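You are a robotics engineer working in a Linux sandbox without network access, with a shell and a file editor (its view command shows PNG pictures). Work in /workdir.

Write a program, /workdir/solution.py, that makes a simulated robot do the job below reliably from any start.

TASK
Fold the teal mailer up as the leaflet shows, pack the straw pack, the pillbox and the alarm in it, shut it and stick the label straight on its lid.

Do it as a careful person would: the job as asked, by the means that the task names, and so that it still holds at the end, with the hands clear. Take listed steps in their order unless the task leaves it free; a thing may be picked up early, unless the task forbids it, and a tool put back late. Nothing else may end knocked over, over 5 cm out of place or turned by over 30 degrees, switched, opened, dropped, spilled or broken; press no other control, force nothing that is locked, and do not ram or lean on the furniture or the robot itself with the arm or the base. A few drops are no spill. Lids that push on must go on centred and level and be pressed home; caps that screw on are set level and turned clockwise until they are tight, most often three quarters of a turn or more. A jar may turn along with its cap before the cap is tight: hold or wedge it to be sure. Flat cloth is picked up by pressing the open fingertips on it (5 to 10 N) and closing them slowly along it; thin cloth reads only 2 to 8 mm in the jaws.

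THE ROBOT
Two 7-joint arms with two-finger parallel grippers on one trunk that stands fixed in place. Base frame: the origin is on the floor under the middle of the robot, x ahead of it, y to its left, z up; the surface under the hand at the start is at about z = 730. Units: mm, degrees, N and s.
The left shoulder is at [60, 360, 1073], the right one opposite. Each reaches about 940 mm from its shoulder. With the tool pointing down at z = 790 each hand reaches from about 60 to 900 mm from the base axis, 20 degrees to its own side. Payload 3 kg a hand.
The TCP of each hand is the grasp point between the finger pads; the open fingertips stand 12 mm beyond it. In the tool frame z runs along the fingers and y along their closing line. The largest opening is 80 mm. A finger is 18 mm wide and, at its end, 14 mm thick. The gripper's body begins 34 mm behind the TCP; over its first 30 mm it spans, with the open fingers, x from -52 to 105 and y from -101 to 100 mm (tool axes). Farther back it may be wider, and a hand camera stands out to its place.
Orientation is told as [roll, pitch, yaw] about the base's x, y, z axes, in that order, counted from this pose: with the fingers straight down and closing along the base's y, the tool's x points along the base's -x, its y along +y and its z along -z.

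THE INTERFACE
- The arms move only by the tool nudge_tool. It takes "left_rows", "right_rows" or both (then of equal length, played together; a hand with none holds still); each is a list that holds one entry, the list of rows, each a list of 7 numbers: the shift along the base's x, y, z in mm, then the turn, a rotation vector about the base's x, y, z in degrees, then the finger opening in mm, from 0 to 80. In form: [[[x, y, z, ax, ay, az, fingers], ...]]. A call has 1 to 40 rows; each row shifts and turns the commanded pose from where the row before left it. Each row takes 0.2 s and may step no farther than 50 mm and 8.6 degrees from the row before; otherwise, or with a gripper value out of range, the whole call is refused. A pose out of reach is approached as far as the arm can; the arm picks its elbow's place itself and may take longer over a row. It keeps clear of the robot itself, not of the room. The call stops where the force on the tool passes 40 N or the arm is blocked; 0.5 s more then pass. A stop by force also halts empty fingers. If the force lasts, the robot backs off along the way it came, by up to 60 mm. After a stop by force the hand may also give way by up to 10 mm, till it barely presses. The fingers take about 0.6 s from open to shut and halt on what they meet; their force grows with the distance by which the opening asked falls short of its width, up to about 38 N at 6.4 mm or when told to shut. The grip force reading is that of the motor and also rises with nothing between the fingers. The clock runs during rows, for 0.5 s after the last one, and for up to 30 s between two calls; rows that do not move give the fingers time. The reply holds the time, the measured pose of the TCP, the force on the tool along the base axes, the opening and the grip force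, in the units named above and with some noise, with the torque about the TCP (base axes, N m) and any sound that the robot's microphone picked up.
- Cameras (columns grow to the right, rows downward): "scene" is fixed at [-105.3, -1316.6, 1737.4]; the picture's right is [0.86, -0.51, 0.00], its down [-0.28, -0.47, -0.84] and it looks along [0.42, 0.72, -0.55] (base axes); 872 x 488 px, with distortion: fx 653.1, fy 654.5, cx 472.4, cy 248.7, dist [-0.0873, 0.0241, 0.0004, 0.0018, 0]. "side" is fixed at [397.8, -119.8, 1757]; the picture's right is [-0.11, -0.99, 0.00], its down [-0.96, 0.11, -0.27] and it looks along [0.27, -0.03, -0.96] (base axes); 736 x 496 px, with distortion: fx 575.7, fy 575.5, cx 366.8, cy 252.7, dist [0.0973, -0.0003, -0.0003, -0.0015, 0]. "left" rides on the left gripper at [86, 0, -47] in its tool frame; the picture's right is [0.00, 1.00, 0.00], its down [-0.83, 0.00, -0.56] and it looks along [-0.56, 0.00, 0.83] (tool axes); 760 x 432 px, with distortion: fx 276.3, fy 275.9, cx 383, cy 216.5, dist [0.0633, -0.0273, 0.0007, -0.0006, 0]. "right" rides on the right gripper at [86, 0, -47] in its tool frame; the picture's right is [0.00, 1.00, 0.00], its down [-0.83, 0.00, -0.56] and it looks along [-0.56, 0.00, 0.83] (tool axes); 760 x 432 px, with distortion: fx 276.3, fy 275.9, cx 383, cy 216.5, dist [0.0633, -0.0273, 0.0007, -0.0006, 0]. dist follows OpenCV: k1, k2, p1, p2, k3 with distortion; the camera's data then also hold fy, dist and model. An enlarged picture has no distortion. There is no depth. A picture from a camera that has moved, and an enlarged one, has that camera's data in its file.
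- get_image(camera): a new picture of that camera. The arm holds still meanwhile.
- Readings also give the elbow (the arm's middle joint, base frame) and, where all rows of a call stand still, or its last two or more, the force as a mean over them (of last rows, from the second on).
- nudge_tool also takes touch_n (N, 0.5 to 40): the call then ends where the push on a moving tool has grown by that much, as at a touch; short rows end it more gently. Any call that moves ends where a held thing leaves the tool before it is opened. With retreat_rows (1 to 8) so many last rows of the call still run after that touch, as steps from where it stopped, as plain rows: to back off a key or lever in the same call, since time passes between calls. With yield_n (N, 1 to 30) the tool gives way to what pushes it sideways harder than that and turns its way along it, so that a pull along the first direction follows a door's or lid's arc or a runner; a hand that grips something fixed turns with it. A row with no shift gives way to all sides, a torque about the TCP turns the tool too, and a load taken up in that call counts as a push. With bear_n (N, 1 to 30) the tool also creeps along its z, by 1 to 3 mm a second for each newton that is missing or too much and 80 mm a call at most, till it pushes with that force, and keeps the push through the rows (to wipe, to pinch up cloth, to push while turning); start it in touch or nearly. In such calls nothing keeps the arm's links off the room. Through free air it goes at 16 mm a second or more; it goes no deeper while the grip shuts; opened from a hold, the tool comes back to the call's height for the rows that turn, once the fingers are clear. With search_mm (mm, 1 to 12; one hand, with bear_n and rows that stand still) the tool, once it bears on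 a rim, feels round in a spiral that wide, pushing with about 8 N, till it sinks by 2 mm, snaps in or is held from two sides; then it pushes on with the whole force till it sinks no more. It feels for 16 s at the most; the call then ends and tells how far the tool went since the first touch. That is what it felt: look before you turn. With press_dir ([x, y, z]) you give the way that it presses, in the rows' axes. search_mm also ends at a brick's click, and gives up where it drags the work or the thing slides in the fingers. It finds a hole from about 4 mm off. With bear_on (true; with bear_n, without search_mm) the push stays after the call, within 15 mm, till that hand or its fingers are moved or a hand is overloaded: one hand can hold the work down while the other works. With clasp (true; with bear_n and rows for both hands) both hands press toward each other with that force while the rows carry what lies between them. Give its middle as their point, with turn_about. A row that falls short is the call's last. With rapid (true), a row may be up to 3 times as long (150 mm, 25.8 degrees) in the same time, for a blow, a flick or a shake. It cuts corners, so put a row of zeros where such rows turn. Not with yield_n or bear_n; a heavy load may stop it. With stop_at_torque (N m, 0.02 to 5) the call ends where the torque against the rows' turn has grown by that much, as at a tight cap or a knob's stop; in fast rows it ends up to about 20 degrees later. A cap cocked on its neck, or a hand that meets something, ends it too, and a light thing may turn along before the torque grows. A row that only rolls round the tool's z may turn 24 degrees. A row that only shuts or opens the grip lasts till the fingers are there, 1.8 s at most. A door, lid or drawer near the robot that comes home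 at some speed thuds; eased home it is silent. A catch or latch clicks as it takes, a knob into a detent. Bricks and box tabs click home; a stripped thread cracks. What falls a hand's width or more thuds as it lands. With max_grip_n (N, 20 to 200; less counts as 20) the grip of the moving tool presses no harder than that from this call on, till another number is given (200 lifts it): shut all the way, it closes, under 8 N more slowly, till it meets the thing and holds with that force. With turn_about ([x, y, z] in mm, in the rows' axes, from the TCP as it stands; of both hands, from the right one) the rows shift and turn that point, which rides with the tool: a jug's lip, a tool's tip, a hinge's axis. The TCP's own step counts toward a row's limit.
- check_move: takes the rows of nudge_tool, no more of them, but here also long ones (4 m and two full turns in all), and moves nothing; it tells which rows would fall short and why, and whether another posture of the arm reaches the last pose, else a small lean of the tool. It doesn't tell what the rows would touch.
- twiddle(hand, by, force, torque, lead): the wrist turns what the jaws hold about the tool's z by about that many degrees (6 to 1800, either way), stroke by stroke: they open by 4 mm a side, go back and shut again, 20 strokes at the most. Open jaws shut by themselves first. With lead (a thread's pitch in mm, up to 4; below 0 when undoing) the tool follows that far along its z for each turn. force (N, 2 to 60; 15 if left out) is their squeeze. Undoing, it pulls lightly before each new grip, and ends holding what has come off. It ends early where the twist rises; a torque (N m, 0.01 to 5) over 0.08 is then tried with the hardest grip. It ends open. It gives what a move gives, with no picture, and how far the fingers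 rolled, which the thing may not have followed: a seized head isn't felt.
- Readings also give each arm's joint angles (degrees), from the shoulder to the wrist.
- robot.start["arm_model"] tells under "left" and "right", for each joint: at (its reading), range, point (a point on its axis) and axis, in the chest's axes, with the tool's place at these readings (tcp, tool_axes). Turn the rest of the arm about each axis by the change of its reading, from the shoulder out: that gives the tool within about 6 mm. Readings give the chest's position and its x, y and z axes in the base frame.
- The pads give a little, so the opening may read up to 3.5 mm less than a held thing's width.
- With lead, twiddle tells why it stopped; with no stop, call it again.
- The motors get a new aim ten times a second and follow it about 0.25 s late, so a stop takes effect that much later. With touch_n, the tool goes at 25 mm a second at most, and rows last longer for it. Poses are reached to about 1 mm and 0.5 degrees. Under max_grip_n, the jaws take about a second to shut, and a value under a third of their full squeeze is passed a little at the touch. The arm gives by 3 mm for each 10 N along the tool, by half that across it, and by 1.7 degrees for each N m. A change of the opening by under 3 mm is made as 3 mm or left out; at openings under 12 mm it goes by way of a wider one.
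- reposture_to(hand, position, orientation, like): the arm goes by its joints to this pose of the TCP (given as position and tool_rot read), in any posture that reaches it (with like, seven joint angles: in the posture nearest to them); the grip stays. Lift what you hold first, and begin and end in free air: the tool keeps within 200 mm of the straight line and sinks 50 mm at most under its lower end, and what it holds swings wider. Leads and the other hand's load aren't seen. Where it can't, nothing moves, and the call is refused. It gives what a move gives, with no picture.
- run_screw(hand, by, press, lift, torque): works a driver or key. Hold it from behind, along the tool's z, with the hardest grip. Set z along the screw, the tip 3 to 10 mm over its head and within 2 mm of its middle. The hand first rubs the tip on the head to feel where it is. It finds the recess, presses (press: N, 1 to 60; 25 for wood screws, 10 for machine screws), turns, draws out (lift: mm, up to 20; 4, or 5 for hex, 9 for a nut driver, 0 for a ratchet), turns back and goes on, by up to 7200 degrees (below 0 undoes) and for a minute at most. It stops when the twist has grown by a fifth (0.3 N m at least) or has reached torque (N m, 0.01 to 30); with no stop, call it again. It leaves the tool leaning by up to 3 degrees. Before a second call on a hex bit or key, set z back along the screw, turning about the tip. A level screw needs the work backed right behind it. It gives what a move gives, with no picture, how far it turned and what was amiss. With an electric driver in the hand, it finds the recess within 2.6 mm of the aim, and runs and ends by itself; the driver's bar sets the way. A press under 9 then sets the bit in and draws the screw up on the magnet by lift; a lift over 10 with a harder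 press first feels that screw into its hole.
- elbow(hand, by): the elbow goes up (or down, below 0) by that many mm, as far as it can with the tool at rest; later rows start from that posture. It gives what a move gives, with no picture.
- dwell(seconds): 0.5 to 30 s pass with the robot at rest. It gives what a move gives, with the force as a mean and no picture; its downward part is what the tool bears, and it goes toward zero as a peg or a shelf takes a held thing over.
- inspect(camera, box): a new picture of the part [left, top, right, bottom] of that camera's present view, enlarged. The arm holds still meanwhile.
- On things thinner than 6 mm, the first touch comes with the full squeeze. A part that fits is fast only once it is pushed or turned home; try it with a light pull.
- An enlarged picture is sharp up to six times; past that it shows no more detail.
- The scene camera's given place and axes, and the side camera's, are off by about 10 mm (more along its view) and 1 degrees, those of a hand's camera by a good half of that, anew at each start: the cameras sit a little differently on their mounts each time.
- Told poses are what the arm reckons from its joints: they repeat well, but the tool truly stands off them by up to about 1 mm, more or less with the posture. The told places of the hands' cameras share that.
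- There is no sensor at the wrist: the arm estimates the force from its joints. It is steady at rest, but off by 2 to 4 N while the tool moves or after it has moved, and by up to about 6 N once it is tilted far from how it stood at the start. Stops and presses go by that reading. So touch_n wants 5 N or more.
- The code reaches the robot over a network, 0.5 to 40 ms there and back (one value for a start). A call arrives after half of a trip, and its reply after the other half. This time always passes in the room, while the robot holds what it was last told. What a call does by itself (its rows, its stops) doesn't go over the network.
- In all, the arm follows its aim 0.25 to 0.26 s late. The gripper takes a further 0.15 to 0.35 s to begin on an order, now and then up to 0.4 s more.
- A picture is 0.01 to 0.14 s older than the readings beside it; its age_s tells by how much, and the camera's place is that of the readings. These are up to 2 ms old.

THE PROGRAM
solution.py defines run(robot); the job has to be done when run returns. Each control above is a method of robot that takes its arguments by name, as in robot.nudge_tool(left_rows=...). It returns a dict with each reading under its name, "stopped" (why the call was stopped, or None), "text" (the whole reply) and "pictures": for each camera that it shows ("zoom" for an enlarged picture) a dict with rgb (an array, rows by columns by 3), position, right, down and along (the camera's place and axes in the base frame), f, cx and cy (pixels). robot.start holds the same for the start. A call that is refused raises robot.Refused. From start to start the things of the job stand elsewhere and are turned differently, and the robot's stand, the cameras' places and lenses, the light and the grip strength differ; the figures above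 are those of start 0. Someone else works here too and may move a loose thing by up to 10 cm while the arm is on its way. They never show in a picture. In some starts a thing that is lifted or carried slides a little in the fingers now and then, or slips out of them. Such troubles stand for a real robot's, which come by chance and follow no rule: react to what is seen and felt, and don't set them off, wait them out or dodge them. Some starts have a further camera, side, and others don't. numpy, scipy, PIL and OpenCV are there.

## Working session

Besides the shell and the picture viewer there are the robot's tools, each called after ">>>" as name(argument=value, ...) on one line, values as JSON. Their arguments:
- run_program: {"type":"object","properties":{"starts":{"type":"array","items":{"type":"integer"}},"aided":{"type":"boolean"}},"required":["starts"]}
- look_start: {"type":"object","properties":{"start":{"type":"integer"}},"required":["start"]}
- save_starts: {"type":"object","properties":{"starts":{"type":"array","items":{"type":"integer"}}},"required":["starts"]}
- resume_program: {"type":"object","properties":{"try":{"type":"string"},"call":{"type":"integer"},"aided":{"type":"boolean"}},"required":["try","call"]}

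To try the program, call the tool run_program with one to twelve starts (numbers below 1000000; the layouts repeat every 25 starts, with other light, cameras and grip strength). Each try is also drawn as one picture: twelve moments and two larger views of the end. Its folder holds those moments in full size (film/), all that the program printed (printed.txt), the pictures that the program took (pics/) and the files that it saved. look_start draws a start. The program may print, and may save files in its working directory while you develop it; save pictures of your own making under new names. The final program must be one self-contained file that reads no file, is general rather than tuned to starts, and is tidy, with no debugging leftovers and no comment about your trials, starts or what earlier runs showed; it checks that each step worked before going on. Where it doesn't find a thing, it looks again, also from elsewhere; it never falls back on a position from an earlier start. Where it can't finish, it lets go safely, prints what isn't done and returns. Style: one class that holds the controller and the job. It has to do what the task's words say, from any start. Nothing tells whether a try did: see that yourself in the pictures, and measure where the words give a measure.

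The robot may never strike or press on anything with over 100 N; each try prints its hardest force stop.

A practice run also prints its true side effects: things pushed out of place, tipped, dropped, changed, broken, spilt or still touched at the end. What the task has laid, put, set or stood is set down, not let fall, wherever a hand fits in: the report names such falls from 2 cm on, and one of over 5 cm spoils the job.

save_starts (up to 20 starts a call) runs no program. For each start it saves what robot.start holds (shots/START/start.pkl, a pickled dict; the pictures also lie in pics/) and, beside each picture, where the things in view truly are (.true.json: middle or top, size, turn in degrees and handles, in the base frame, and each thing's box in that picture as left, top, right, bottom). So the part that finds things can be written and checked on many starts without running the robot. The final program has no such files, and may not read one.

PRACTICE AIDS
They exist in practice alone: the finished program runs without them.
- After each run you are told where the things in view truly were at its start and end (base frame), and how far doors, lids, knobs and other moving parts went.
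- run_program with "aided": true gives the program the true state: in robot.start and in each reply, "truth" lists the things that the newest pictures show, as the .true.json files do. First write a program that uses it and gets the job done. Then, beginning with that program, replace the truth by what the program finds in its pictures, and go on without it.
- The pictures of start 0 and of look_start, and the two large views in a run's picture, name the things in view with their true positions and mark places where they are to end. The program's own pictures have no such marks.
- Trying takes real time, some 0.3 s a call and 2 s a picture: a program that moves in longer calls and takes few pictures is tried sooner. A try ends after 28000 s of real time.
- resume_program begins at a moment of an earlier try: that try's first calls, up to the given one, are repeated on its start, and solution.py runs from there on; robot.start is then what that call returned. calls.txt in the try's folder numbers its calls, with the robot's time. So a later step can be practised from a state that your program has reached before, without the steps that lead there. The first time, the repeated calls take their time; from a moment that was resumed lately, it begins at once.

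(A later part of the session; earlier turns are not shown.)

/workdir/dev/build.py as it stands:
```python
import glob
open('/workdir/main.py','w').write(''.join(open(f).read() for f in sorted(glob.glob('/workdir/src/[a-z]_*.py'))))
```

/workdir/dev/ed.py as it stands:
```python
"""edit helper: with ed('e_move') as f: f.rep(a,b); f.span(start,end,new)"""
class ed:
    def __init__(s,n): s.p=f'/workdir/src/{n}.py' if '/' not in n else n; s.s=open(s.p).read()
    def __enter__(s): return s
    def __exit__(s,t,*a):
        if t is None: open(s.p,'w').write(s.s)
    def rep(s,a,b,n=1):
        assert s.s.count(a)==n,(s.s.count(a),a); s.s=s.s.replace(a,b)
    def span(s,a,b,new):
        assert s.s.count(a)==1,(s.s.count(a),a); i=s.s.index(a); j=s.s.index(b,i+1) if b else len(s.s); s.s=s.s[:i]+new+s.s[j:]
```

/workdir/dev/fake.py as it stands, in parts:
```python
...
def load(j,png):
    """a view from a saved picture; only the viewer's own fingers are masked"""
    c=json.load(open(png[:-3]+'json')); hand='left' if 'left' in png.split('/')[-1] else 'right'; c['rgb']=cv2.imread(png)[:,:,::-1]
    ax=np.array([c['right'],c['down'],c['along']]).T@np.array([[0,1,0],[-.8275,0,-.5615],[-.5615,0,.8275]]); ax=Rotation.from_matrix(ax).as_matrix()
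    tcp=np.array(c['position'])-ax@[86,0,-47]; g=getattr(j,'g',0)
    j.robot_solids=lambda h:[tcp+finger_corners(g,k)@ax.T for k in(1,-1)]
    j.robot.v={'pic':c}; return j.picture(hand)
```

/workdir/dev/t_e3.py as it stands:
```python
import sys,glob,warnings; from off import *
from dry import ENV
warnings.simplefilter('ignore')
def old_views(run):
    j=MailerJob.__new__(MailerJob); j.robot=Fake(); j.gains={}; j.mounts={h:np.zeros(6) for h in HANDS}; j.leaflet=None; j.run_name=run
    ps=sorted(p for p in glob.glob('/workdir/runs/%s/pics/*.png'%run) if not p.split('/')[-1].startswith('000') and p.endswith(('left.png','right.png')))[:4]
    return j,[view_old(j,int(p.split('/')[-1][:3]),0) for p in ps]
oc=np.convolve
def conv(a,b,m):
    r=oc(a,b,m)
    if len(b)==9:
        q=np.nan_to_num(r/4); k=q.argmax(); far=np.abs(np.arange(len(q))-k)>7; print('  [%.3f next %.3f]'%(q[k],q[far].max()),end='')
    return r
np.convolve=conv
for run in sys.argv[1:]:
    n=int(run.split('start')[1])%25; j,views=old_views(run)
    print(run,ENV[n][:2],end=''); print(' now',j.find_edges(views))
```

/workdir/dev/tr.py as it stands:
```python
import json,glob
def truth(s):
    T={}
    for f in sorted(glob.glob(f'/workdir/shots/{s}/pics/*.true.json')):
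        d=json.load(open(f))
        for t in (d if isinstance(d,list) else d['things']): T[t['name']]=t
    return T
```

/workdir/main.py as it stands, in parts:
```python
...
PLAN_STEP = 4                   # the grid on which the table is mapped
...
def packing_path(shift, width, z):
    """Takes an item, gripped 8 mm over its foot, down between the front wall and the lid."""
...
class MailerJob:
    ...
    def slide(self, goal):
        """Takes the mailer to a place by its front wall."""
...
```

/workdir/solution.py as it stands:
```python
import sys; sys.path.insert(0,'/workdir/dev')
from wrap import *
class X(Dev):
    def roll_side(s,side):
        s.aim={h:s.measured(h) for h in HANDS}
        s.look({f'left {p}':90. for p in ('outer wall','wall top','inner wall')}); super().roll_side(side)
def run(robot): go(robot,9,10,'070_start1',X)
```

```bash
cd /workdir/dev; export OMP_NUM_THREADS=1 OPENBLAS_NUM_THREADS=1
python - <<'E'
from ed import ed
with ed('f_see') as f:
    f.rep("""            return (rises.argmax() + 4) * PLAN_STEP if rises.max() > 0.045 else None
""","""            peaks = np.flatnonzero((rises > 0.055) & (rises == cv2.dilate(rises, np.ones(11)).ravel()))
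            return (peaks[-1] + 4) * PLAN_STEP if len(peaks) else None
""")
    f.rep('first_rise','last_rise',3)
E
python build.py
python t_e3.py $(cd ../runs; ls -d 062* 063* 069* 070*) | sed 's/np.float64//g'; sed -n '/^def fit_solid/,/^def /p;/^def filled/,/^def /p;/^def covered/,/^def /p;/^def colour_votes/,/^def /p;/^def overlap/,/^def /p;/^def climb/,/^def /p;/^THINGS/,/^}/p;/^PALETTE/,/^COLOURS/p' ../main.py
```

```text
062_start125 (428, 436)  [0.127 next 0.013]  [0.141 next 0.118] now ((420.0), (444.0))
062_start126 (382, 586)  [0.108 next 0.008]  [0.114 next 0.073] now ((384.0), (580.0))
062_start127 (428, 486)  [0.132 next 0.012]  [0.153 next 0.103] now ((424.0), (492.0))
062_start128 (334, 584)  [0.104 next 0.012]  [0.124 next 0.114] now ((332.0), (576.0))
063_start1 (382, 586)  [0.109 next 0.009]  [0.113 next 0.018] now ((376.0), (584.0))
063_start5 (384, 638)  [0.111 next 0.007]  [0.119 next 0.005] now ((384.0), (628.0))
063_start7 (334, 500)  [0.110 next 0.007]  [0.148 next 0.128] now ((332.0), (524.0))
063_start8 (432, 560)  [0.124 next 0.011]  [0.166 next 0.111] now ((416.0), (520.0))
069_start1 (382, 586)  [0.111 next 0.009]  [0.112 next 0.009] now ((376.0), (584.0))
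069_start12 (384, 534)  [0.123 next 0.007]  [0.163 next 0.115] now ((384.0), (524.0))
069_start7 (334, 500)  [0.114 next 0.007]  [0.130 next 0.102] now ((332.0), (524.0))
069_start8 (432, 560)  [0.126 next 0.009]  [0.193 next 0.111] now ((416.0), (520.0))
070_start1 (382, 586)  [0.111 next 0.011]  [0.113 next 0.033] now ((376.0), (584.0))
070_start12 (384, 534)  [0.121 next 0.007]  [0.151 next 0.116] now ((380.0), (528.0))
070_start16 (284, 634)  [0.095 next 0.008]  [0.114 next 0.005] now ((284.0), (636.0))
070_start7 (334, 500)  [0.115 next 0.009]  [0.124 next 0.092] now ((332.0), (524.0))
PALETTE = [(name, np.multiply(colour, light)) for name, colour in COLOURS.items()
           for light in ((1,) if name in ('grey', 'white') else (1, 0.5, 0.27))]
# For each thing: length, width, foot and top of its coloured part; its colours; the colours
# that tell it from the others; and the colours around it.
THINGS = {'straw pack': ((130, 36, 0, 16), 'pink', 'pink', 'table teal'),
THINGS = {'straw pack': ((130, 36, 0, 16), 'pink', 'pink', 'table teal'),
          'pillbox': ((119, 32, 16, 16), 'red orange yellow green teal blue violet', 'green blue violet', 'table'),
          'pillbox': ((119, 32, 16, 16), 'red orange yellow green teal blue violet', 'green blue violet', 'table'),
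          'alarm': ((62, 40, 9, 15), 'grey black red', 'red pink', 'table teal'),
          'alarm': ((62, 40, 9, 15), 'grey black red', 'red pink', 'table teal'),
          'label': ((55, 80, 75, 75), 'white', 'white', 'grey black')}
          'label': ((55, 80, 75, 75), 'white', 'white', 'grey black')}
FEEDER = (120, 118, 0, 75)
FEEDER = (120, 118, 0, 75)
ITEMS = ('straw pack', 'pillbox', 'alarm')
ITEMS = ('straw pack', 'pillbox', 'alarm')
LEAFLET = np.array([(-210, 0, 0), (210, 0, 0), (210, 96, 265), (-210, 96, 265)], float)
LEAFLET = np.array([(-210, 0, 0), (210, 0, 0), (210, 96, 265), (-210, 96, 265)], float)
LABEL_AHEAD = 43                # from the feeder's middle to the label's
LABEL_AHEAD = 43                # from the feeder's middle to the label's
LABEL_TAB = 26                  # the stiff end of the label that overhangs the peel bar
LABEL_TAB = 26                  # the stiff end of the label that overhangs the peel bar
LABEL_GRIP = 17                 # how much of that the fingers take
LABEL_GRIP = 17                 # how much of that the fingers take
LABEL_X = 21                    # where the leaflet shows the label on the lid
LABEL_X = 21                    # where the leaflet shows the label on the lid
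PLAN_STEP = 4                   # the grid on which the table is mapped
PLAN_STEP = 4                   # the grid on which the table is mapped
PLAN = np.mgrid[200.0:1100:PLAN_STEP, -700.0:750:PLAN_STEP].transpose(1, 2, 0)
PLAN = np.mgrid[200.0:1100:PLAN_STEP, -700.0:750:PLAN_STEP].transpose(1, 2, 0)




# ---------------------------------------------------------------------------- geometry
# ---------------------------------------------------------------------------- geometry


def cos_sin(angle):
def cos_sin(angle):
    return np.cos(np.radians(angle)), np.sin(np.radians(angle))
    return np.cos(np.radians(angle)), np.sin(np.radians(angle))




def wrap(angle, period=360):
def wrap(angle, period=360):
    return (angle + period / 2) % period - period / 2
    return (angle + period / 2) % period - period / 2




def turn(vector):
def turn(vector):
    """The matrix of a rotation vector."""
    """The matrix of a rotation vector."""
    return cv2.Rodrigues(np.radians(np.array(vector, float)))[0]
    return cv2.Rodrigues(np.radians(np.array(vector, float)))[0]




def turn_between(first, second):
def turn_between(first, second):
    return Rotation.from_matrix(second @ first.T).as_rotvec(degrees=True)
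    return Rotation.from_matrix(second @ first.T).as_rotvec(degrees=True)




def frame(place):
def frame(place):
    """Origin and axes of something that stands on the table at (x, y, yaw)."""
    """Origin and axes of something that stands on the table at (x, y, yaw)."""
    return np.array([place[0], place[1], TABLE]), turn([0, 0, place[2]])
    return np.array([place[0], place[1], TABLE]), turn([0, 0, place[2]])




def placed(place, points):
def placed(place, points):
    """Points of a thing's own frame, flat or with heights, in the base frame."""
    """Points of a thing's own frame, flat or with heights, in the base frame."""
    origin, axes = frame(place)
    origin, axes = frame(place)
    points = np.asarray(points, float)
    points = np.asarray(points, float)
    size = points.shape[-1]
    size = points.shape[-1]
    return points @ axes[:size, :size].T + origin[:size]
    return points @ axes[:size, :size].T + origin[:size]




def offset_to(start, goal, period=360):
def offset_to(start, goal, period=360):
    """The shift and the shortest turn from one place to another."""
    """The shift and the shortest turn from one place to another."""
    return np.r_[np.subtract(goal, start)[:2], wrap(goal[2] - start[2], period)]
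    return np.r_[np.subtract(goal, start)[:2], wrap(goal[2] - start[2], period)]




def near(start, goal, distance, angle, period=360):
def near(start, goal, distance, angle, period=360):
    x, y, yaw = offset_to(start, goal, period)
    x, y, yaw = offset_to(start, goal, period)
    return np.hypot(x, y) < distance and abs(yaw) < angle
    return np.hypot(x, y) < distance and abs(yaw) < angle




def between(start, goal):
def between(start, goal):
    """Places a few mm and degrees apart that lead from one place to another."""
    """Places a few mm and degrees apart that lead from one place to another."""
    offset = offset_to(start, goal)
    offset = offset_to(start, goal)
    count = int(max(np.hypot(*offset[:2]) / 12, abs(offset[2]) / 3)) + 2
    count = int(max(np.hypot(*offset[:2]) / 12, abs(offset[2]) / 3)) + 2
    return list(start + np.linspace(0, 1, count)[:, None] * offset)
    return list(start + np.linspace(0, 1, count)[:, None] * offset)




def rectangle(length, width):
def rectangle(length, width):
    return np.array([(-1, -1), (1, -1), (1, 1), (-1, 1)]) * (length / 2, width / 2)
    return np.array([(-1, -1), (1, -1), (1, 1), (-1, 1)]) * (length / 2, width / 2)




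def at_height(points, z):
def at_height(points, z):
    return np.c_[points, np.full(len(points), float(z))]
    return np.c_[points, np.full(len(points), float(z))]




def feeder_of(label):
def feeder_of(label):
    """The feeder's place for a label's, whose tab points along its -Y."""
    """The feeder's place for a label's, whose tab points along its -Y."""
    return np.r_[placed(label, (0, LABEL_AHEAD)), label[2]]
    return np.r_[placed(label, (0, LABEL_AHEAD)), label[2]]




def rim_samples(outline, spacing):
def rim_samples(outline, spacing):
    """Points along a counter-clockwise outline, and its outward normals there."""
    """Points along a counter-clockwise outline, and its outward normals there."""
    points, normals = [], []
    points, normals = [], []
    for start, end in zip(outline, np.roll(outline, -1, 0)):
    for start, end in zip(outline, np.roll(outline, -1, 0)):
        length = np.linalg.norm(end - start)
        length = np.linalg.norm(end - start)
        count = max(1, int(length / spacing))
        count = max(1, int(length / spacing))
        points += [start + (end - start) * (i + 0.5) / count for i in range(count)]
        points += [start + (end - start) * (i + 0.5) / count for i in range(count)]
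        normals += [np.array([end[1] - start[1], start[0] - end[0]]) / length] * count
        normals += [np.array([end[1] - start[1], start[0] - end[0]]) / length] * count
    return np.array(points), np.array(normals)
    return np.array(points), np.array(normals)




def distance_outside(outline, points):
def distance_outside(outline, points):
    """How far each point lies outside an outline; below zero inside it."""
    """How far each point lies outside an outline; below zero inside it."""
    outline = np.asarray(outline, np.float32)
    outline = np.asarray(outline, np.float32)
    return -np.array([cv2.pointPolygonTest(outline, (float(x), float(y)), True) for x, y in points])
    return -np.array([cv2.pointPolygonTest(outline, (float(x), float(y)), True) for x, y in points])




def climb(score, start, steps, halvings):
def climb(score, start, steps, halvings):
def climb(score, start, steps, halvings):
    """Maximises a score by stepping along one coordinate at a time."""
    """Maximises a score by stepping along one coordinate at a time."""
    """Maximises a score by stepping along one coordinate at a time."""
    best, steps = np.array(start, float), np.array(steps, float)
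    best, steps = np.array(start, float), np.array(steps, float)
    best, steps = np.array(start, float), np.array(steps, float)
    top = score(best)
    top = score(best)
    top = score(best)
    for _ in range(halvings + 1):
    for _ in range(halvings + 1):
    for _ in range(halvings + 1):
        for _ in range(20):
        for _ in range(20):
        for _ in range(20):
            before = top
            before = top
            before = top
            for move in np.diag(steps):
            for move in np.diag(steps):
            for move in np.diag(steps):
                for trial in (best + move, best - move):
                for trial in (best + move, best - move):
                for trial in (best + move, best - move):
                    value = score(trial)
                    value = score(trial)
                    value = score(trial)
                    if value > top:
                    if value > top:
                    if value > top:
                        best, top = trial, value
                        best, top = trial, value
                        best, top = trial, value
                        break
                        break
                        break
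            if top == before:
            if top == before:
            if top == before:
                break
                break
                break
        steps /= 2
        steps /= 2
        steps /= 2
    return best, top
    return best, top
    return best, top






# ---------------------------------------------------------------------------- the mailer
# ---------------------------------------------------------------------------- the mailer
# ---------------------------------------------------------------------------- the mailer



def mailer_panels():
def mailer_panels():
def mailer_panels():
    """For each panel: its parent, its crease, its outline in the flat blank and its rim."""
    """For each panel: its parent, its crease, its outline in the flat blank and its rim."""
    def both_x(half):
    def both_x(half):
        return half + [(-x, y) for x, y in half[::-1]]
        return half + [(-x, y) for x, y in half[::-1]]


    def both_y(half):
    def both_y(half):
        return half + [(x, -y) for x, y in half[::-1]]
        return half + [(x, -y) for x, y in half[::-1]]


    ear = [(90, 55), (133.5, 54.8), (137.5, 59), (137.3, 96.5), (112.5, 111), (90, 112.3)]
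    ear = [(90, 55), (133.5, 54.8), (137.5, 59), (137.3, 96.5), (112.5, 111), (90, 112.3)]
    wing = [(82, 118), (91, 118.8), (98.5, 121.5), (109, 128), (121, 139.3), (128.5, 148.5),
    wing = [(82, 118), (91, 118.8), (98.5, 121.5), (109, 128), (121, 139.3), (128.5, 148.5),
            (136, 160), (136, 189), (82, 208.7)]
            (136, 160), (136, 189), (82, 208.7)]
    flap = [(77.4, 214.4), (77.5, 248), (76, 257), (70.5, 265), (64, 269.5), (56, 271.3)]
    flap = [(77.4, 214.4), (77.5, 248), (76, 257), (70.5, 265), (64, 269.5), (56, 271.3)]
    front = [(1, -103.4), (7, -106), (12, -114), (90, -114), (90, -51.5)]
    front = [(1, -103.4), (7, -106), (12, -114), (90, -114), (90, -51.5)]
    rows = [('floor', None, (0, 0), (0, 0), both_x([(93.3, -51.5), (93.3, 51.5)])),
    rows = [('floor', None, (0, 0), (0, 0), both_x([(93.3, -51.5), (93.3, 51.5)])),
            ('front wall', 'floor', (0, -51.5), (0, -1), both_x(front)),
            ('front wall', 'floor', (0, -51.5), (0, -1), both_x(front)),
            ('back wall', 'floor', (0, 51.5), (0, 1), both_x([(90, 51.5), (90, 114.5)])),
            ('back wall', 'floor', (0, 51.5), (0, 1), both_x([(90, 51.5), (90, 114.5)])),
            ('lid', 'back wall', (0, 114.5), (0, 1), both_x([(82.5, 114.5), (82.5, 214.4)])),
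            ('lid', 'back wall', (0, 114.5), (0, 1), both_x([(82.5, 114.5), (82.5, 214.4)])),
            ('tuck flap', 'lid', (0, 214.4), (0, 1), both_x(flap))]
            ('tuck flap', 'lid', (0, 214.4), (0, 1), both_x(flap))]
    for sign, side in SIDES.items():
    for sign, side in SIDES.items():
        for name, parent, crease, outline in (
        for name, parent, crease, outline in (
                ('front ear', 'front wall', 90, [(x, -y) for x, y in ear]),
                ('front ear', 'front wall', 90, [(x, -y) for x, y in ear]),
                ('back ear', 'back wall', 90, ear),
                ('back ear', 'back wall', 90, ear),
                ('outer wall', 'floor', 93.3, both_y([(93.3, 53), (156.3, 53)])),
                ('outer wall', 'floor', 93.3, both_y([(93.3, 53), (156.3, 53)])),
                ('wall top', f'{side} outer wall', 156.3, both_y([(156.3, 49), (163, 48.6)])),
                ('wall top', f'{side} outer wall', 156.3, both_y([(156.3, 49), (163, 48.6)])),
                ('inner wall', f'{side} wall top', 163, both_y([(163, 48.6), (224.2, 45.5)])),
                ('inner wall', f'{side} wall top', 163, both_y([(163, 48.6), (224.2, 45.5)])),
                ('lid wing', 'lid', 82, wing)):
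                ('lid wing', 'lid', 82, wing)):
            rows.append((f'{side} {name}', parent, (sign * crease, 0), (sign, 0),
            rows.append((f'{side} {name}', parent, (sign * crease, 0), (sign, 0),
                         [(sign * x, y) for x, y in outline]))
                         [(sign * x, y) for x, y in outline]))
    panels = {}
    panels = {}
    for name, parent, crease, outward, outline in rows:
    for name, parent, crease, outward, outline in rows:
        outline = np.array(outline, float)
        outline = np.array(outline, float)
        if cv2.contourArea(outline.astype(np.float32), oriented=True) < 0:
< truncated lines 336-4067 >
...elf.box_attempt(partial(self.roll, side), rolled,
                         lambda: self.clicked and self.fold[f'{name} outer wall'] > 78)
                         lambda: self.clicked and self.fold[f'{name} outer wall'] > 78)
        rolled.update({f'{name} front ear': 90.0, f'{name} back ear': 90.0})
        rolled.update({f'{name} front ear': 90.0, f'{name} back ear': 90.0})
        self.fold.update(rolled)
        self.fold.update(rolled)
        self.bent -= set(rolled)
        self.bent -= set(rolled)


    def fold_flap(self):
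    def fold_flap(self):
        def action():
        def action():
            self.bend_pinched(-1, flap_path(self.fold['lid'], self.fold['tuck flap']), 'top of the front wall', SET_TIME)
            self.bend_pinched(-1, flap_path(self.fold['lid'], self.fold['tuck flap']), 'top of the front wall', SET_TIME)


        self.box_attempt(action, {'lid': -58, 'tuck flap': FLAP_REST},
        self.box_attempt(action, {'lid': -58, 'tuck flap': FLAP_REST},
                         lambda: self.fold['lid'] < -40 and self.fold['tuck flap'] > 50)
                         lambda: self.fold['lid'] < -40 and self.fold['tuck flap'] > 50)


    def fold_wing(self, side):
    def fold_wing(self, side):
        def action():
        def action():
            self.begin_clamping(side, path, clamp(right=0))
            self.begin_clamping(side, path, clamp(right=0))
            self.follow_path(side, path)
            self.follow_path(side, path)


        path, wing = wing_path(), f'{SIDES[side]} lid wing'
        path, wing = wing_path(), f'{SIDES[side]} lid wing'
        self.box_attempt(action, {wing: 92, 'lid': self.fold['lid']}, lambda: self.fold[wing] > 75)
        self.box_attempt(action, {wing: 92, 'lid': self.fold['lid']}, lambda: self.fold[wing] > 75)


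    def pack_item(self, name):
    def pack_item(self, name):
        self.box_attempt(partial(self.pack, name), {}, partial(self.packed, name))
        self.box_attempt(partial(self.pack, name), {}, partial(self.packed, name))


    def raise_lid(self):
    def raise_lid(self):
        self.box_attempt(partial(self.crease, -1, lid_raising_path(), 'top of the side wall', 3),
        self.box_attempt(partial(self.crease, -1, lid_raising_path(), 'top of the side wall', 3),
                         {'lid': 0}, lambda: self.fold['lid'] > -25)
                         {'lid': 0}, lambda: self.fold['lid'] > -25)


    def press_lid(self, x, y, force, seconds=0):
    def press_lid(self, x, y, force, seconds=0):
        """Presses on the shut lid with the left fingertips."""
        """Presses on the shut lid with the left fingertips."""
        touch = pose((-x, y, LID_TOP), tool(0), 0)
        touch = pose((-x, y, LID_TOP), tool(0), 0)
        self.travel('left', posed(self.place, [lifted(touch, 25)], -1)[0])
        self.travel('left', posed(self.place, [lifted(touch, 25)], -1)[0])
        self.press(-1, touch, force)
        self.press(-1, touch, force)
        if seconds:
        if seconds:
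            self.wait(seconds)
            self.wait(seconds)
        self.work(-1, [lifted(touch, 10)], 3)
        self.work(-1, [lifted(touch, 10)], 3)


    def shut(self):
    def shut(self):
        if self.fold['lid'] < 70:
        if self.fold['lid'] < 70:
            path = closing_path()
            path = closing_path()
            self.begin_holding(-1, path, 'top of the side wall')
            self.begin_holding(-1, path, 'top of the side wall')
            self.work(-1, *path['curl'], touch_n=15)
            self.work(-1, *path['curl'], touch_n=15)
            with suppress(RuntimeError):
            with suppress(RuntimeError):
                self.work(-1, *path['home'], touch_n=15)
                self.work(-1, *path['home'], touch_n=15)
            self.bear('left', 12, 10)
            self.bear('left', 12, 10)
            self.wait(3)
            self.wait(3)
            self.shift('left', 10, 3)
            self.shift('left', 10, 3)
            self.rest()
            self.rest()
        self.press_lid(-30, -40, 14, SET_TIME)
        self.press_lid(-30, -40, 14, SET_TIME)


    def is_shut(self):
    def is_shut(self):
        return self.fold['lid'] > 85 and self.fold['tuck flap'] > 80
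        return self.fold['lid'] > 85 and self.fold['tuck flap'] > 80


    def shut_lid(self):
    def shut_lid(self):
        self.attempt(self.shut, SHUT, self.is_shut)
        self.attempt(self.shut, SHUT, self.is_shut)


    # ------------------------------------------------------------------------ the label
    # ------------------------------------------------------------------------ the label


    def peel_label(self):
    def peel_label(self):
        """Takes the label by its tab, and carries it over the lid; gives how it lies in the jaws."""
        """Takes the label by its tab, and carries it over the lid; gives how it lies in the jaws."""
        path, laying = peeling_path(), posed(self.place, poses_of(laying_path()))
        path, laying = peeling_path(), posed(self.place, poses_of(laying_path()))
        for _ in range(4):
        for _ in range(4):
            self.travel('right', posed(self.things['label'], [pose((0, -40, 190), tool(0), 0)])[0])
            self.travel('right', posed(self.things['label'], [pose((0, -40, 190), tool(0), 0)])[0])
            seen = self.find_thing('label', [self.picture('right')])
            seen = self.find_thing('label', [self.picture('right')])
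            if seen is None:
            if seen is None:
                self.locate('label')
                self.locate('label')
                continue
                continue
            steady = near(self.things['label'], seen, 10, 6)
            steady = near(self.things['label'], seen, 10, 6)
            self.things['label'] = seen
            self.things['label'] = seen
            if not steady:
            if not steady:
                continue
                continue
            self.jump('right', posed(seen, poses_of(path)) + laying)
            self.jump('right', posed(seen, poses_of(path)) + laying)
            for poses, speed, spin in path.values():
            for poses, speed, spin in path.values():
                self.move({'right': posed(seen, poses)}, speed, spin)
                self.move({'right': posed(seen, poses)}, speed, spin)
            self.carrier = 'right'
            self.carrier = 'right'
            watch = posed(self.place, [LABEL_WATCH, LABEL_PIN])
            watch = posed(self.place, [LABEL_WATCH, LABEL_PIN])
            watch.insert(0, lifted(watch[0], 80))
            watch.insert(0, lifted(watch[0], 80))
            self.arrange({'right': laying, 'left': watch + watch[-1:] * (len(laying) - 3)})
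            self.arrange({'right': laying, 'left': watch + watch[-1:] * (len(laying) - 3)})
            self.move({'right': laying[:2], 'left': watch[:2]}, 20)
            self.move({'right': laying[:2], 'left': watch[:2]}, 20)
            slide = self.find_held('label', [self.picture('left')], 'right', LABEL_HELD)
            slide = self.find_held('label', [self.picture('left')], 'right', LABEL_HELD)
            if slide is not None:
            if slide is not None:
                return slide
                return slide
            self.carrier = None
            self.carrier = None
            self.rest()
            self.rest()
        raise RuntimeError('the label could not be peeled off')
        raise RuntimeError('the label could not be peeled off')


    def lay_label(self):
    def lay_label(self):
        x, z, skew = self.peel_label()
        x, z, skew = self.peel_label()
        path = {name: ([(tcp - axes @ turn([0, -skew, 0]) @ [x, 0, z], axes @ turn([0, -skew, 0]), jaws)
        path = {name: ([(tcp - axes @ turn([0, -skew, 0]) @ [x, 0, z], axes @ turn([0, -skew, 0]), jaws)
                        for tcp, axes, jaws in poses], speed, spin)
                        for tcp, axes, jaws in poses], speed, spin)
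                for name, (poses, speed, spin) in laying_path().items()}
                for name, (poses, speed, spin) in laying_path().items()}
        self.work(1, path['approach'][0][-1:], 10)
        self.work(1, path['approach'][0][-1:], 10)
        self.strokes(1, path, 'lay')
        self.strokes(1, path, 'lay')
        pin, watch = posed(self.place, [LABEL_PIN, LABEL_WATCH])
        pin, watch = posed(self.place, [LABEL_PIN, LABEL_WATCH])
        self.move({'left': [lifted(pin, 14)]}, 25)
        self.move({'left': [lifted(pin, 14)]}, 25)
        self.move({'left': [lifted(pin, -1)]}, 2)
        self.move({'left': [lifted(pin, -1)]}, 2)
        self.bear('left', 10, keep=True)
        self.bear('left', 10, keep=True)
        self.carrier = None
        self.carrier = None
        self.strokes(1, path, 'release', 'leave', 'away')
        self.strokes(1, path, 'release', 'leave', 'away')
        self.shift('left', 10, 3)
        self.shift('left', 10, 3)
        self.move({'left': [watch]}, 25)
        self.move({'left': [watch]}, 25)


    def label_place(self):
    def label_place(self):
        """The label's offset from where it belongs on the lid, or None if it does not show there."""
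        """The label's offset from where it belongs on the lid, or None if it does not show there."""
        goal = np.r_[placed(self.place, (LABEL_X, 0)), self.place[2]]
        goal = np.r_[placed(self.place, (LABEL_X, 0)), self.place[2]]
        corners = block_corners((*THINGS['label'][0][:2], LID_TOP + 1))
        corners = block_corners((*THINGS['label'][0][:2], LID_TOP + 1))
        place, share = fit_solid(self.views, 'white', lambda place: placed(place, corners), goal, (8, 8, 6))
        place, share = fit_solid(self.views, 'white', lambda place: placed(place, corners), goal, (8, 8, 6))
        return offset_to(goal, place) if share > 0.5 else None
        return offset_to(goal, place) if share > 0.5 else None


    def stick_label(self):
    def stick_label(self):
        self.attempt(self.lay_label, SHUT, lambda: self.label_place() is not None, 2)
        self.attempt(self.lay_label, SHUT, lambda: self.label_place() is not None, 2)


    def smooth_label(self):
    def smooth_label(self):
        def action():
        def action():
            for y in (28, 8, -12, -30):
            for y in (28, 8, -12, -30):
                self.press_lid(LABEL_X, y, 9)
                self.press_lid(LABEL_X, y, 9)
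            self.press_lid(-30, -40, 14, 3)
            self.press_lid(-30, -40, 14, 3)


        self.attempt(action, SHUT, lambda: not self.interrupted and self.is_shut())
        self.attempt(action, SHUT, lambda: not self.interrupted and self.is_shut())
        offset = self.label_place()
        offset = self.label_place()
        if offset is None or not near((0, 0, 0), offset, 15, 6):
        if offset is None or not near((0, 0, 0), offset, 15, 6):
            raise RuntimeError('the label does not lie straight on the lid')
            raise RuntimeError('the label does not lie straight on the lid')


    # ------------------------------------------------------------------------ the job
    # ------------------------------------------------------------------------ the job


    def steps(self):
    def steps(self):
        return [('find the things', self.survey),
        return [('find the things', self.survey),
                ('make room', self.make_room),
                ('make room', self.make_room),
                ('raise the front wall', self.raise_front_wall),
                ('raise the front wall', self.raise_front_wall),
                ('raise the back wall', self.raise_back_wall),
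                ('raise the back wall', self.raise_back_wall),
                *[(f'fold in the {name} {end} ear', partial(self.fold_ear, side, end))
                *[(f'fold in the {name} {end} ear', partial(self.fold_ear, side, end))
                  for side, name in SIDES.items() for end in ('back', 'front')],
                  for side, name in SIDES.items() for end in ('back', 'front')],
                *[(f'roll the {name} side over', partial(self.roll_side, side)) for side, name in SIDES.items()],
                *[(f'roll the {name} side over', partial(self.roll_side, side)) for side, name in SIDES.items()],
                ('fold the tuck flap', self.fold_flap),
                ('fold the tuck flap', self.fold_flap),
                *[(f'fold the {name} wing', partial(self.fold_wing, side)) for side, name in SIDES.items()],
                *[(f'fold the {name} wing', partial(self.fold_wing, side)) for side, name in SIDES.items()],
                *[(f'pack the {name}', partial(self.pack_item, name)) for name in ITEMS],
                *[(f'pack the {name}', partial(self.pack_item, name)) for name in ITEMS],
                ('raise the lid', self.raise_lid),
                ('raise the lid', self.raise_lid),
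                ('shut the lid', self.shut_lid),
                ('shut the lid', self.shut_lid),
                ('stick the label on', self.stick_label),
                ('stick the label on', self.stick_label),
                ('smooth the label down', self.smooth_label)]
                ('smooth the label down', self.smooth_label)]


    def run(self):
    def run(self):
        steps = self.steps()
        steps = self.steps()
        for number, (_, step) in enumerate(steps):
        for number, (_, step) in enumerate(steps):
            try:
            try:
                step()
                step()
            except (RuntimeError, self.robot.Refused) as trouble:
            except (RuntimeError, self.robot.Refused) as trouble:
                print(f'Gave up ({trouble}). Not done: {"; ".join(what for what, _ in steps[number:])}.')
                print(f'Gave up ({trouble}). Not done: {"; ".join(what for what, _ in steps[number:])}.')
                self.let_go()
                self.let_go()
                return
                return
        print('The mailer is folded, packed, shut and labelled.')
        print('The mailer is folded, packed, shut and labelled.')


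    def let_go(self):
    def let_go(self):
        """Leaves the hands open, empty and clear of everything, as far as they can still move."""
        """Leaves the hands open, empty and clear of everything, as far as they can still move."""
        self.settle(*HANDS)
        self.settle(*HANDS)
        self.carrier = None
        self.carrier = None
        try:
        try:
            if self.place is not None:
            if self.place is not None:
                self.rest()
                self.rest()
        except (RuntimeError, self.robot.Refused) as trouble:
        except (RuntimeError, self.robot.Refused) as trouble:
            print(f'The hands could not be taken clear: {trouble}')
            print(f'The hands could not be taken clear: {trouble}')




def run(robot):
def run(robot):
    MailerJob(robot).run()
    MailerJob(robot).run()
```

```bash
cd /workdir/dev; export OMP_NUM_THREADS=1 OPENBLAS_NUM_THREADS=1
cat > show.py <<'E'
"""show.py name... : prints functions / constants of main.py"""
import sys,ast
src=open('/workdir/main.py').read(); L=src.split('\n')
for n in ast.walk(ast.parse(src)):
    names=[n.name] if isinstance(n,ast.FunctionDef) else [t.id for t in n.targets if isinstance(t,ast.Name)] if isinstance(n,ast.Assign) and n.col_offset==0 else []
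    if set(names)&set(sys.argv[1:]): print('\n'.join(L[n.lineno-1:n.end_lineno]))
E
(timeout 280 python dry.py 7 12 > /tmp/d1.txt 2>&1 &) ; timeout 280 python dry.py 16 1 > /tmp/d2.txt 2>&1; sleep 5; cut -c1-200 /tmp/d1.txt /tmp/d2.txt | head -70
```

```text
7 edge 334 wall [404 -40 -90] tray [540   0 -90] lid [480   0 -90] t 1081 real 67
   1 make room:  | park alarm [444 350 270]; park straw [594 400 270]
   2 raise the front wall: room r 4, reach r -30 | push [404. -40. -90.]
   18 stick the label on: fix r 8 | 
12 edge 384 wall [454 -40 -90] tray [520  40 -90] lid [480   0 -90] t 1146 real 68
   1 make room:  | park straw [434 434  90]
   2 raise the front wall:  | push [574. -80.  47.]; push [524. -63. -10.]; push [454. -40. -90.]
   18 stick the label on: reach r -33, fix r 8 | 
16 edge 284 wall [354 -20 -90] tray [540 160 -90] lid [500  60 -90] t 1171 real 84
   1 make room:  | park straw [694 484 270]; park pillb [424 534  90]; park alarm [694 259  90]
   2 raise the front wall: reach l -42, fix r 11 | push [394.  40. -90.]; push [354. -20. -90.]
   18 stick the label on: room r 3, reach r -82, fix r 8 | 
1 edge 382 wall [452   0 -90] tray [540 -40 -90] lid [480   0 -90] t 1060 real 59
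   2 raise the front wall:  | push [452.   0. -90.]
   18 stick the label on: fix r 8 | 
```

```bash
cd /workdir/dev; python show.py peeling_path laying_path overreach LABEL_HELD LABEL_WATCH LABEL_PIN tool pose posed heading postures_for follow; grep -n "reach" dry.py | head; python - <<'E'
import json,glob
for n in range(25):
    t=json.load(open(glob.glob(f'/workdir/shots/{n}/pics/*scene.true.json')[0])) if glob.glob(f'/workdir/shots/{n}/pics/*scene.true.json') else None
    if t is None: print(n,glob.glob(f'/workdir/shots/{n}/**/*.json',recursive=True)); break
    t=t if isinstance(t,list) else t.get('things',t)
    print(n,[(x['name'][:5],x.get('centre'),x.get('yaw')) for x in t if x['name']=='label'],end=' | ')
E
```

```text
def tool(camera, lean=0.0, toward=0.0):
    """Tool axes by headings: the camera's side of the hand, and where the hand leans."""
    cos, sin = cos_sin(toward)
    return turn([-lean * sin, lean * cos, 0]) @ turn([0, 0, camera - 180]) @ TOOL_DOWN
def pose(point, axes, jaws, on=(0, 0, TIP)):
    """The pose that puts a point on the tool, by default the tip, at a point."""
    return np.array(point, float) - axes @ on, axes, jaws
def posed(place, poses, side=1):
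    """Poses of a thing's own frame in the base frame; mirrored for the left side."""
    origin, axes = frame(place)
    return [(origin + axes @ (tcp * [side, 1, 1]), axes @ (spin * [[side], [1], [1]] * [1, side, 1]), jaws)
            for tcp, spin, jaws in poses]
def heading(hand, axes):
    """How far a hand is turned from the middle of its range, in which its camera is outward."""
    return wrap(np.degrees(np.arctan2(axes[1, 0], axes[0, 0])) - (90 if hand == 'left' else -100))
def follow(arm, postures, path):
    """The postures that the arm has at each pose of a path, for several that it may start in."""
    _, _, tcps, spins = forward(arm, postures[:1])
    start, start_axes, passed = tcps[0], spins[0], [postures]
    for tcp, axes, _ in path:
        swing = turn_between(start_axes, axes)
        count = int(max(np.linalg.norm(tcp - start) / 12, np.linalg.norm(swing) / 2.5) + 0.95)
        for i in range(1, count + 1):
            postures = step_toward(arm, postures, start + (tcp - start) * i / count,
                                   turn(swing * i / count) @ start_axes)
        passed.append(postures)
        start, start_axes = tcp, axes
    return np.array(passed)
def overreach(arm, poses):
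    """By how much the wrist, in the worst of some poses, is too far from the shoulder or too near."""
    x, y, z = np.array([(tcp - arm['points'][0]) @ axes for tcp, axes, _ in poses]).T
    spans = np.hypot(np.hypot(x, y) - 88, z - 208)
    return max(spans.max() - 708, 262 - spans.min())
def postures_for(arm, tcp, axes, near, count=60):
    """Postures that reach a pose, found from a given one and from others spread over the range."""
    low, high = arm['range'].T
    postures = np.random.default_rng(0).uniform(0, 1, (count, 7))
    postures = low + (high - low) * (0.5 + (postures - 0.5) * [0.6, 0.4, 0.5, 0.5, 0.8, 0.5, 0.8])
    postures[:, 1] += 30
    postures[0] = near
    for _ in range(40):
        postures = np.clip(step_toward(arm, postures, tcp, axes), low + 1, high - 1)
    _, _, tcps, spins = forward(arm, postures)
    return postures[(np.linalg.norm(tcps - tcp, axis=1) < 1) & (np.abs(spins - axes).max((1, 2)) < 0.01)]
def peeling_path(lean=45):
    """In the label's frame: pinches its tab in the plane that runs through the tab's root, and peels."""
    cos, sin = cos_sin(lean)
    root = LABEL_TAB - 40

    def tip(y, z, jaws=0):
        return pose((0, y, FEEDER[3] + z), tool(0, lean, -90), jaws)

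    y, z = root - (LABEL_TAB - LABEL_GRIP) * sin, (LABEL_TAB - LABEL_GRIP) * cos
    return dict(approach=([tip(-90, 90, 50), tip(y - 32, z + 2, 50)], 20, 8),
                enter=([tip(y, z, 50)], 4, 8),
                pinch=([tip(y, z)] * 6, 4, 8),
                peel=([tip(y, z) for y, z in ((-18, 26), (-5, 48), (5, 70), (5, 110))], 4, 8))
def laying_path():
    """Lowers the hanging label till its far end lies on the lid; draws the fingers off its tab."""
    def tip(y, z, jaws=0):
        return pose((LABEL_X, y, LID_TOP + z), tool(0, 52, -90), jaws, (0, 0, TIP - 4))

    return dict(approach=([tip(-9, 130), tip(-9, 58)], 15, 8),
                lay=([tip(-9.3, 44.5), tip(-17.5, 31), tip(-21.5, 19)], 3, 8),
                release=([tip(-17.5, 24, 13)] * 4, 3, 8),
                leave=([tip(-25, 26, 13), tip(-40, 30, 13), tip(-60, 34, 13)], 3, 8),
                away=([tip(-70, 130, 13)], 25, 8))
LABEL_HELD = np.array([(x, y, TIP - LABEL_GRIP + z) for x in (-27.5, 27.5) for y, z in ((0, 0), (0, 26), (7, 80))])
LABEL_PIN = resting_on((LABEL_X, 32, LID_TOP), tool(90, 32, 90), 0)
LABEL_WATCH = moved(LABEL_PIN, (0, 58, 80))
32:            s.low('room '+h[0],joint_room(s.arms[h],s.q[h])); s.low('reach '+h[0],-overreach(s.arms[h],[P[h]]))
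51:LIM={'arms':25,'hands':5,'room':5,'reach':-6,'fix':12,'link':15,'item':4,'posture':-1}
0 [('label', [617.0, -499.0, 805.0], -97.0)] | 1 [('label', [725.0, -372.0, 805.0], -102.0)] | 2 [('label', [613.0, -456.0, 805.0], -78.0)] | 3 [('label', [669.0, -275.0, 805.0], -93.0)] | 4 [('label', [605.0, -410.0, 805.0], -98.0)] | 5 [('label', [660.0, -339.0, 805.0], -106.0)] | 6 [('label', [622.0, -354.0, 805.0], -68.0)] | 7 [('label', [631.0, -442.0, 805.0], -120.0)] | 8 [('label', [738.0, -353.0, 805.0], -72.0)] | 9 [('label', [570.0, -351.0, 805.0], -102.0)] | 10 [('label', [815.0, -351.0, 805.0], -69.0)] | 11 [('label', [789.0, -319.0, 805.0], -95.0)] | 12 [('label', [573.0, -445.0, 805.0], -95.0)] | 13 [('label', [709.0, -368.0, 805.0], -95.0)] | 14 [('label', [841.0, -440.0, 805.0], -112.0)] | 15 [('label', [676.0, -501.0, 805.0], -65.0)] | 16 [('label', [467.0, -302.0, 805.0], -119.0)] | 17 [('label', [529.0, -496.0, 805.0], -121.0)] | 18 [('label', [767.0, -469.0, 805.0], -101.0)] | 19 [('label', [548.0, -455.0, 805.0], -95.0)] | 20 [('label', [599.0, -314.0, 805.0], -87.0)] | 21 [('label', [705.0, -344.0, 805.0], -72.0)] | 22 [('label', [590.0, -566.0, 805.0], -78.0)] | 23 [('label', [483.0, -383.0, 805.0], -64.0)] | 24 [('label', [634.0, -439.0, 805.0], -120.0)] | 
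```

```bash
cd /workdir/dev; python - <<'E'
from ed import ed
with ed('h_job') as f:
    f.rep("""            path = packing_path(shift - (0 if slide is None else slide[0]), width, self.stack)
""","""            slid = slide[0] if slide is not None and abs(slide[0]) > 9 else 0
            path = packing_path(shift - slid, width, self.stack)
""")
E
python build.py; printf "import sys; sys.path.insert(0,'/workdir/dev')\nfrom wrap import *\ndef run(robot): go(robot)\n" > ../solution.py
```

```text
(no output)
```

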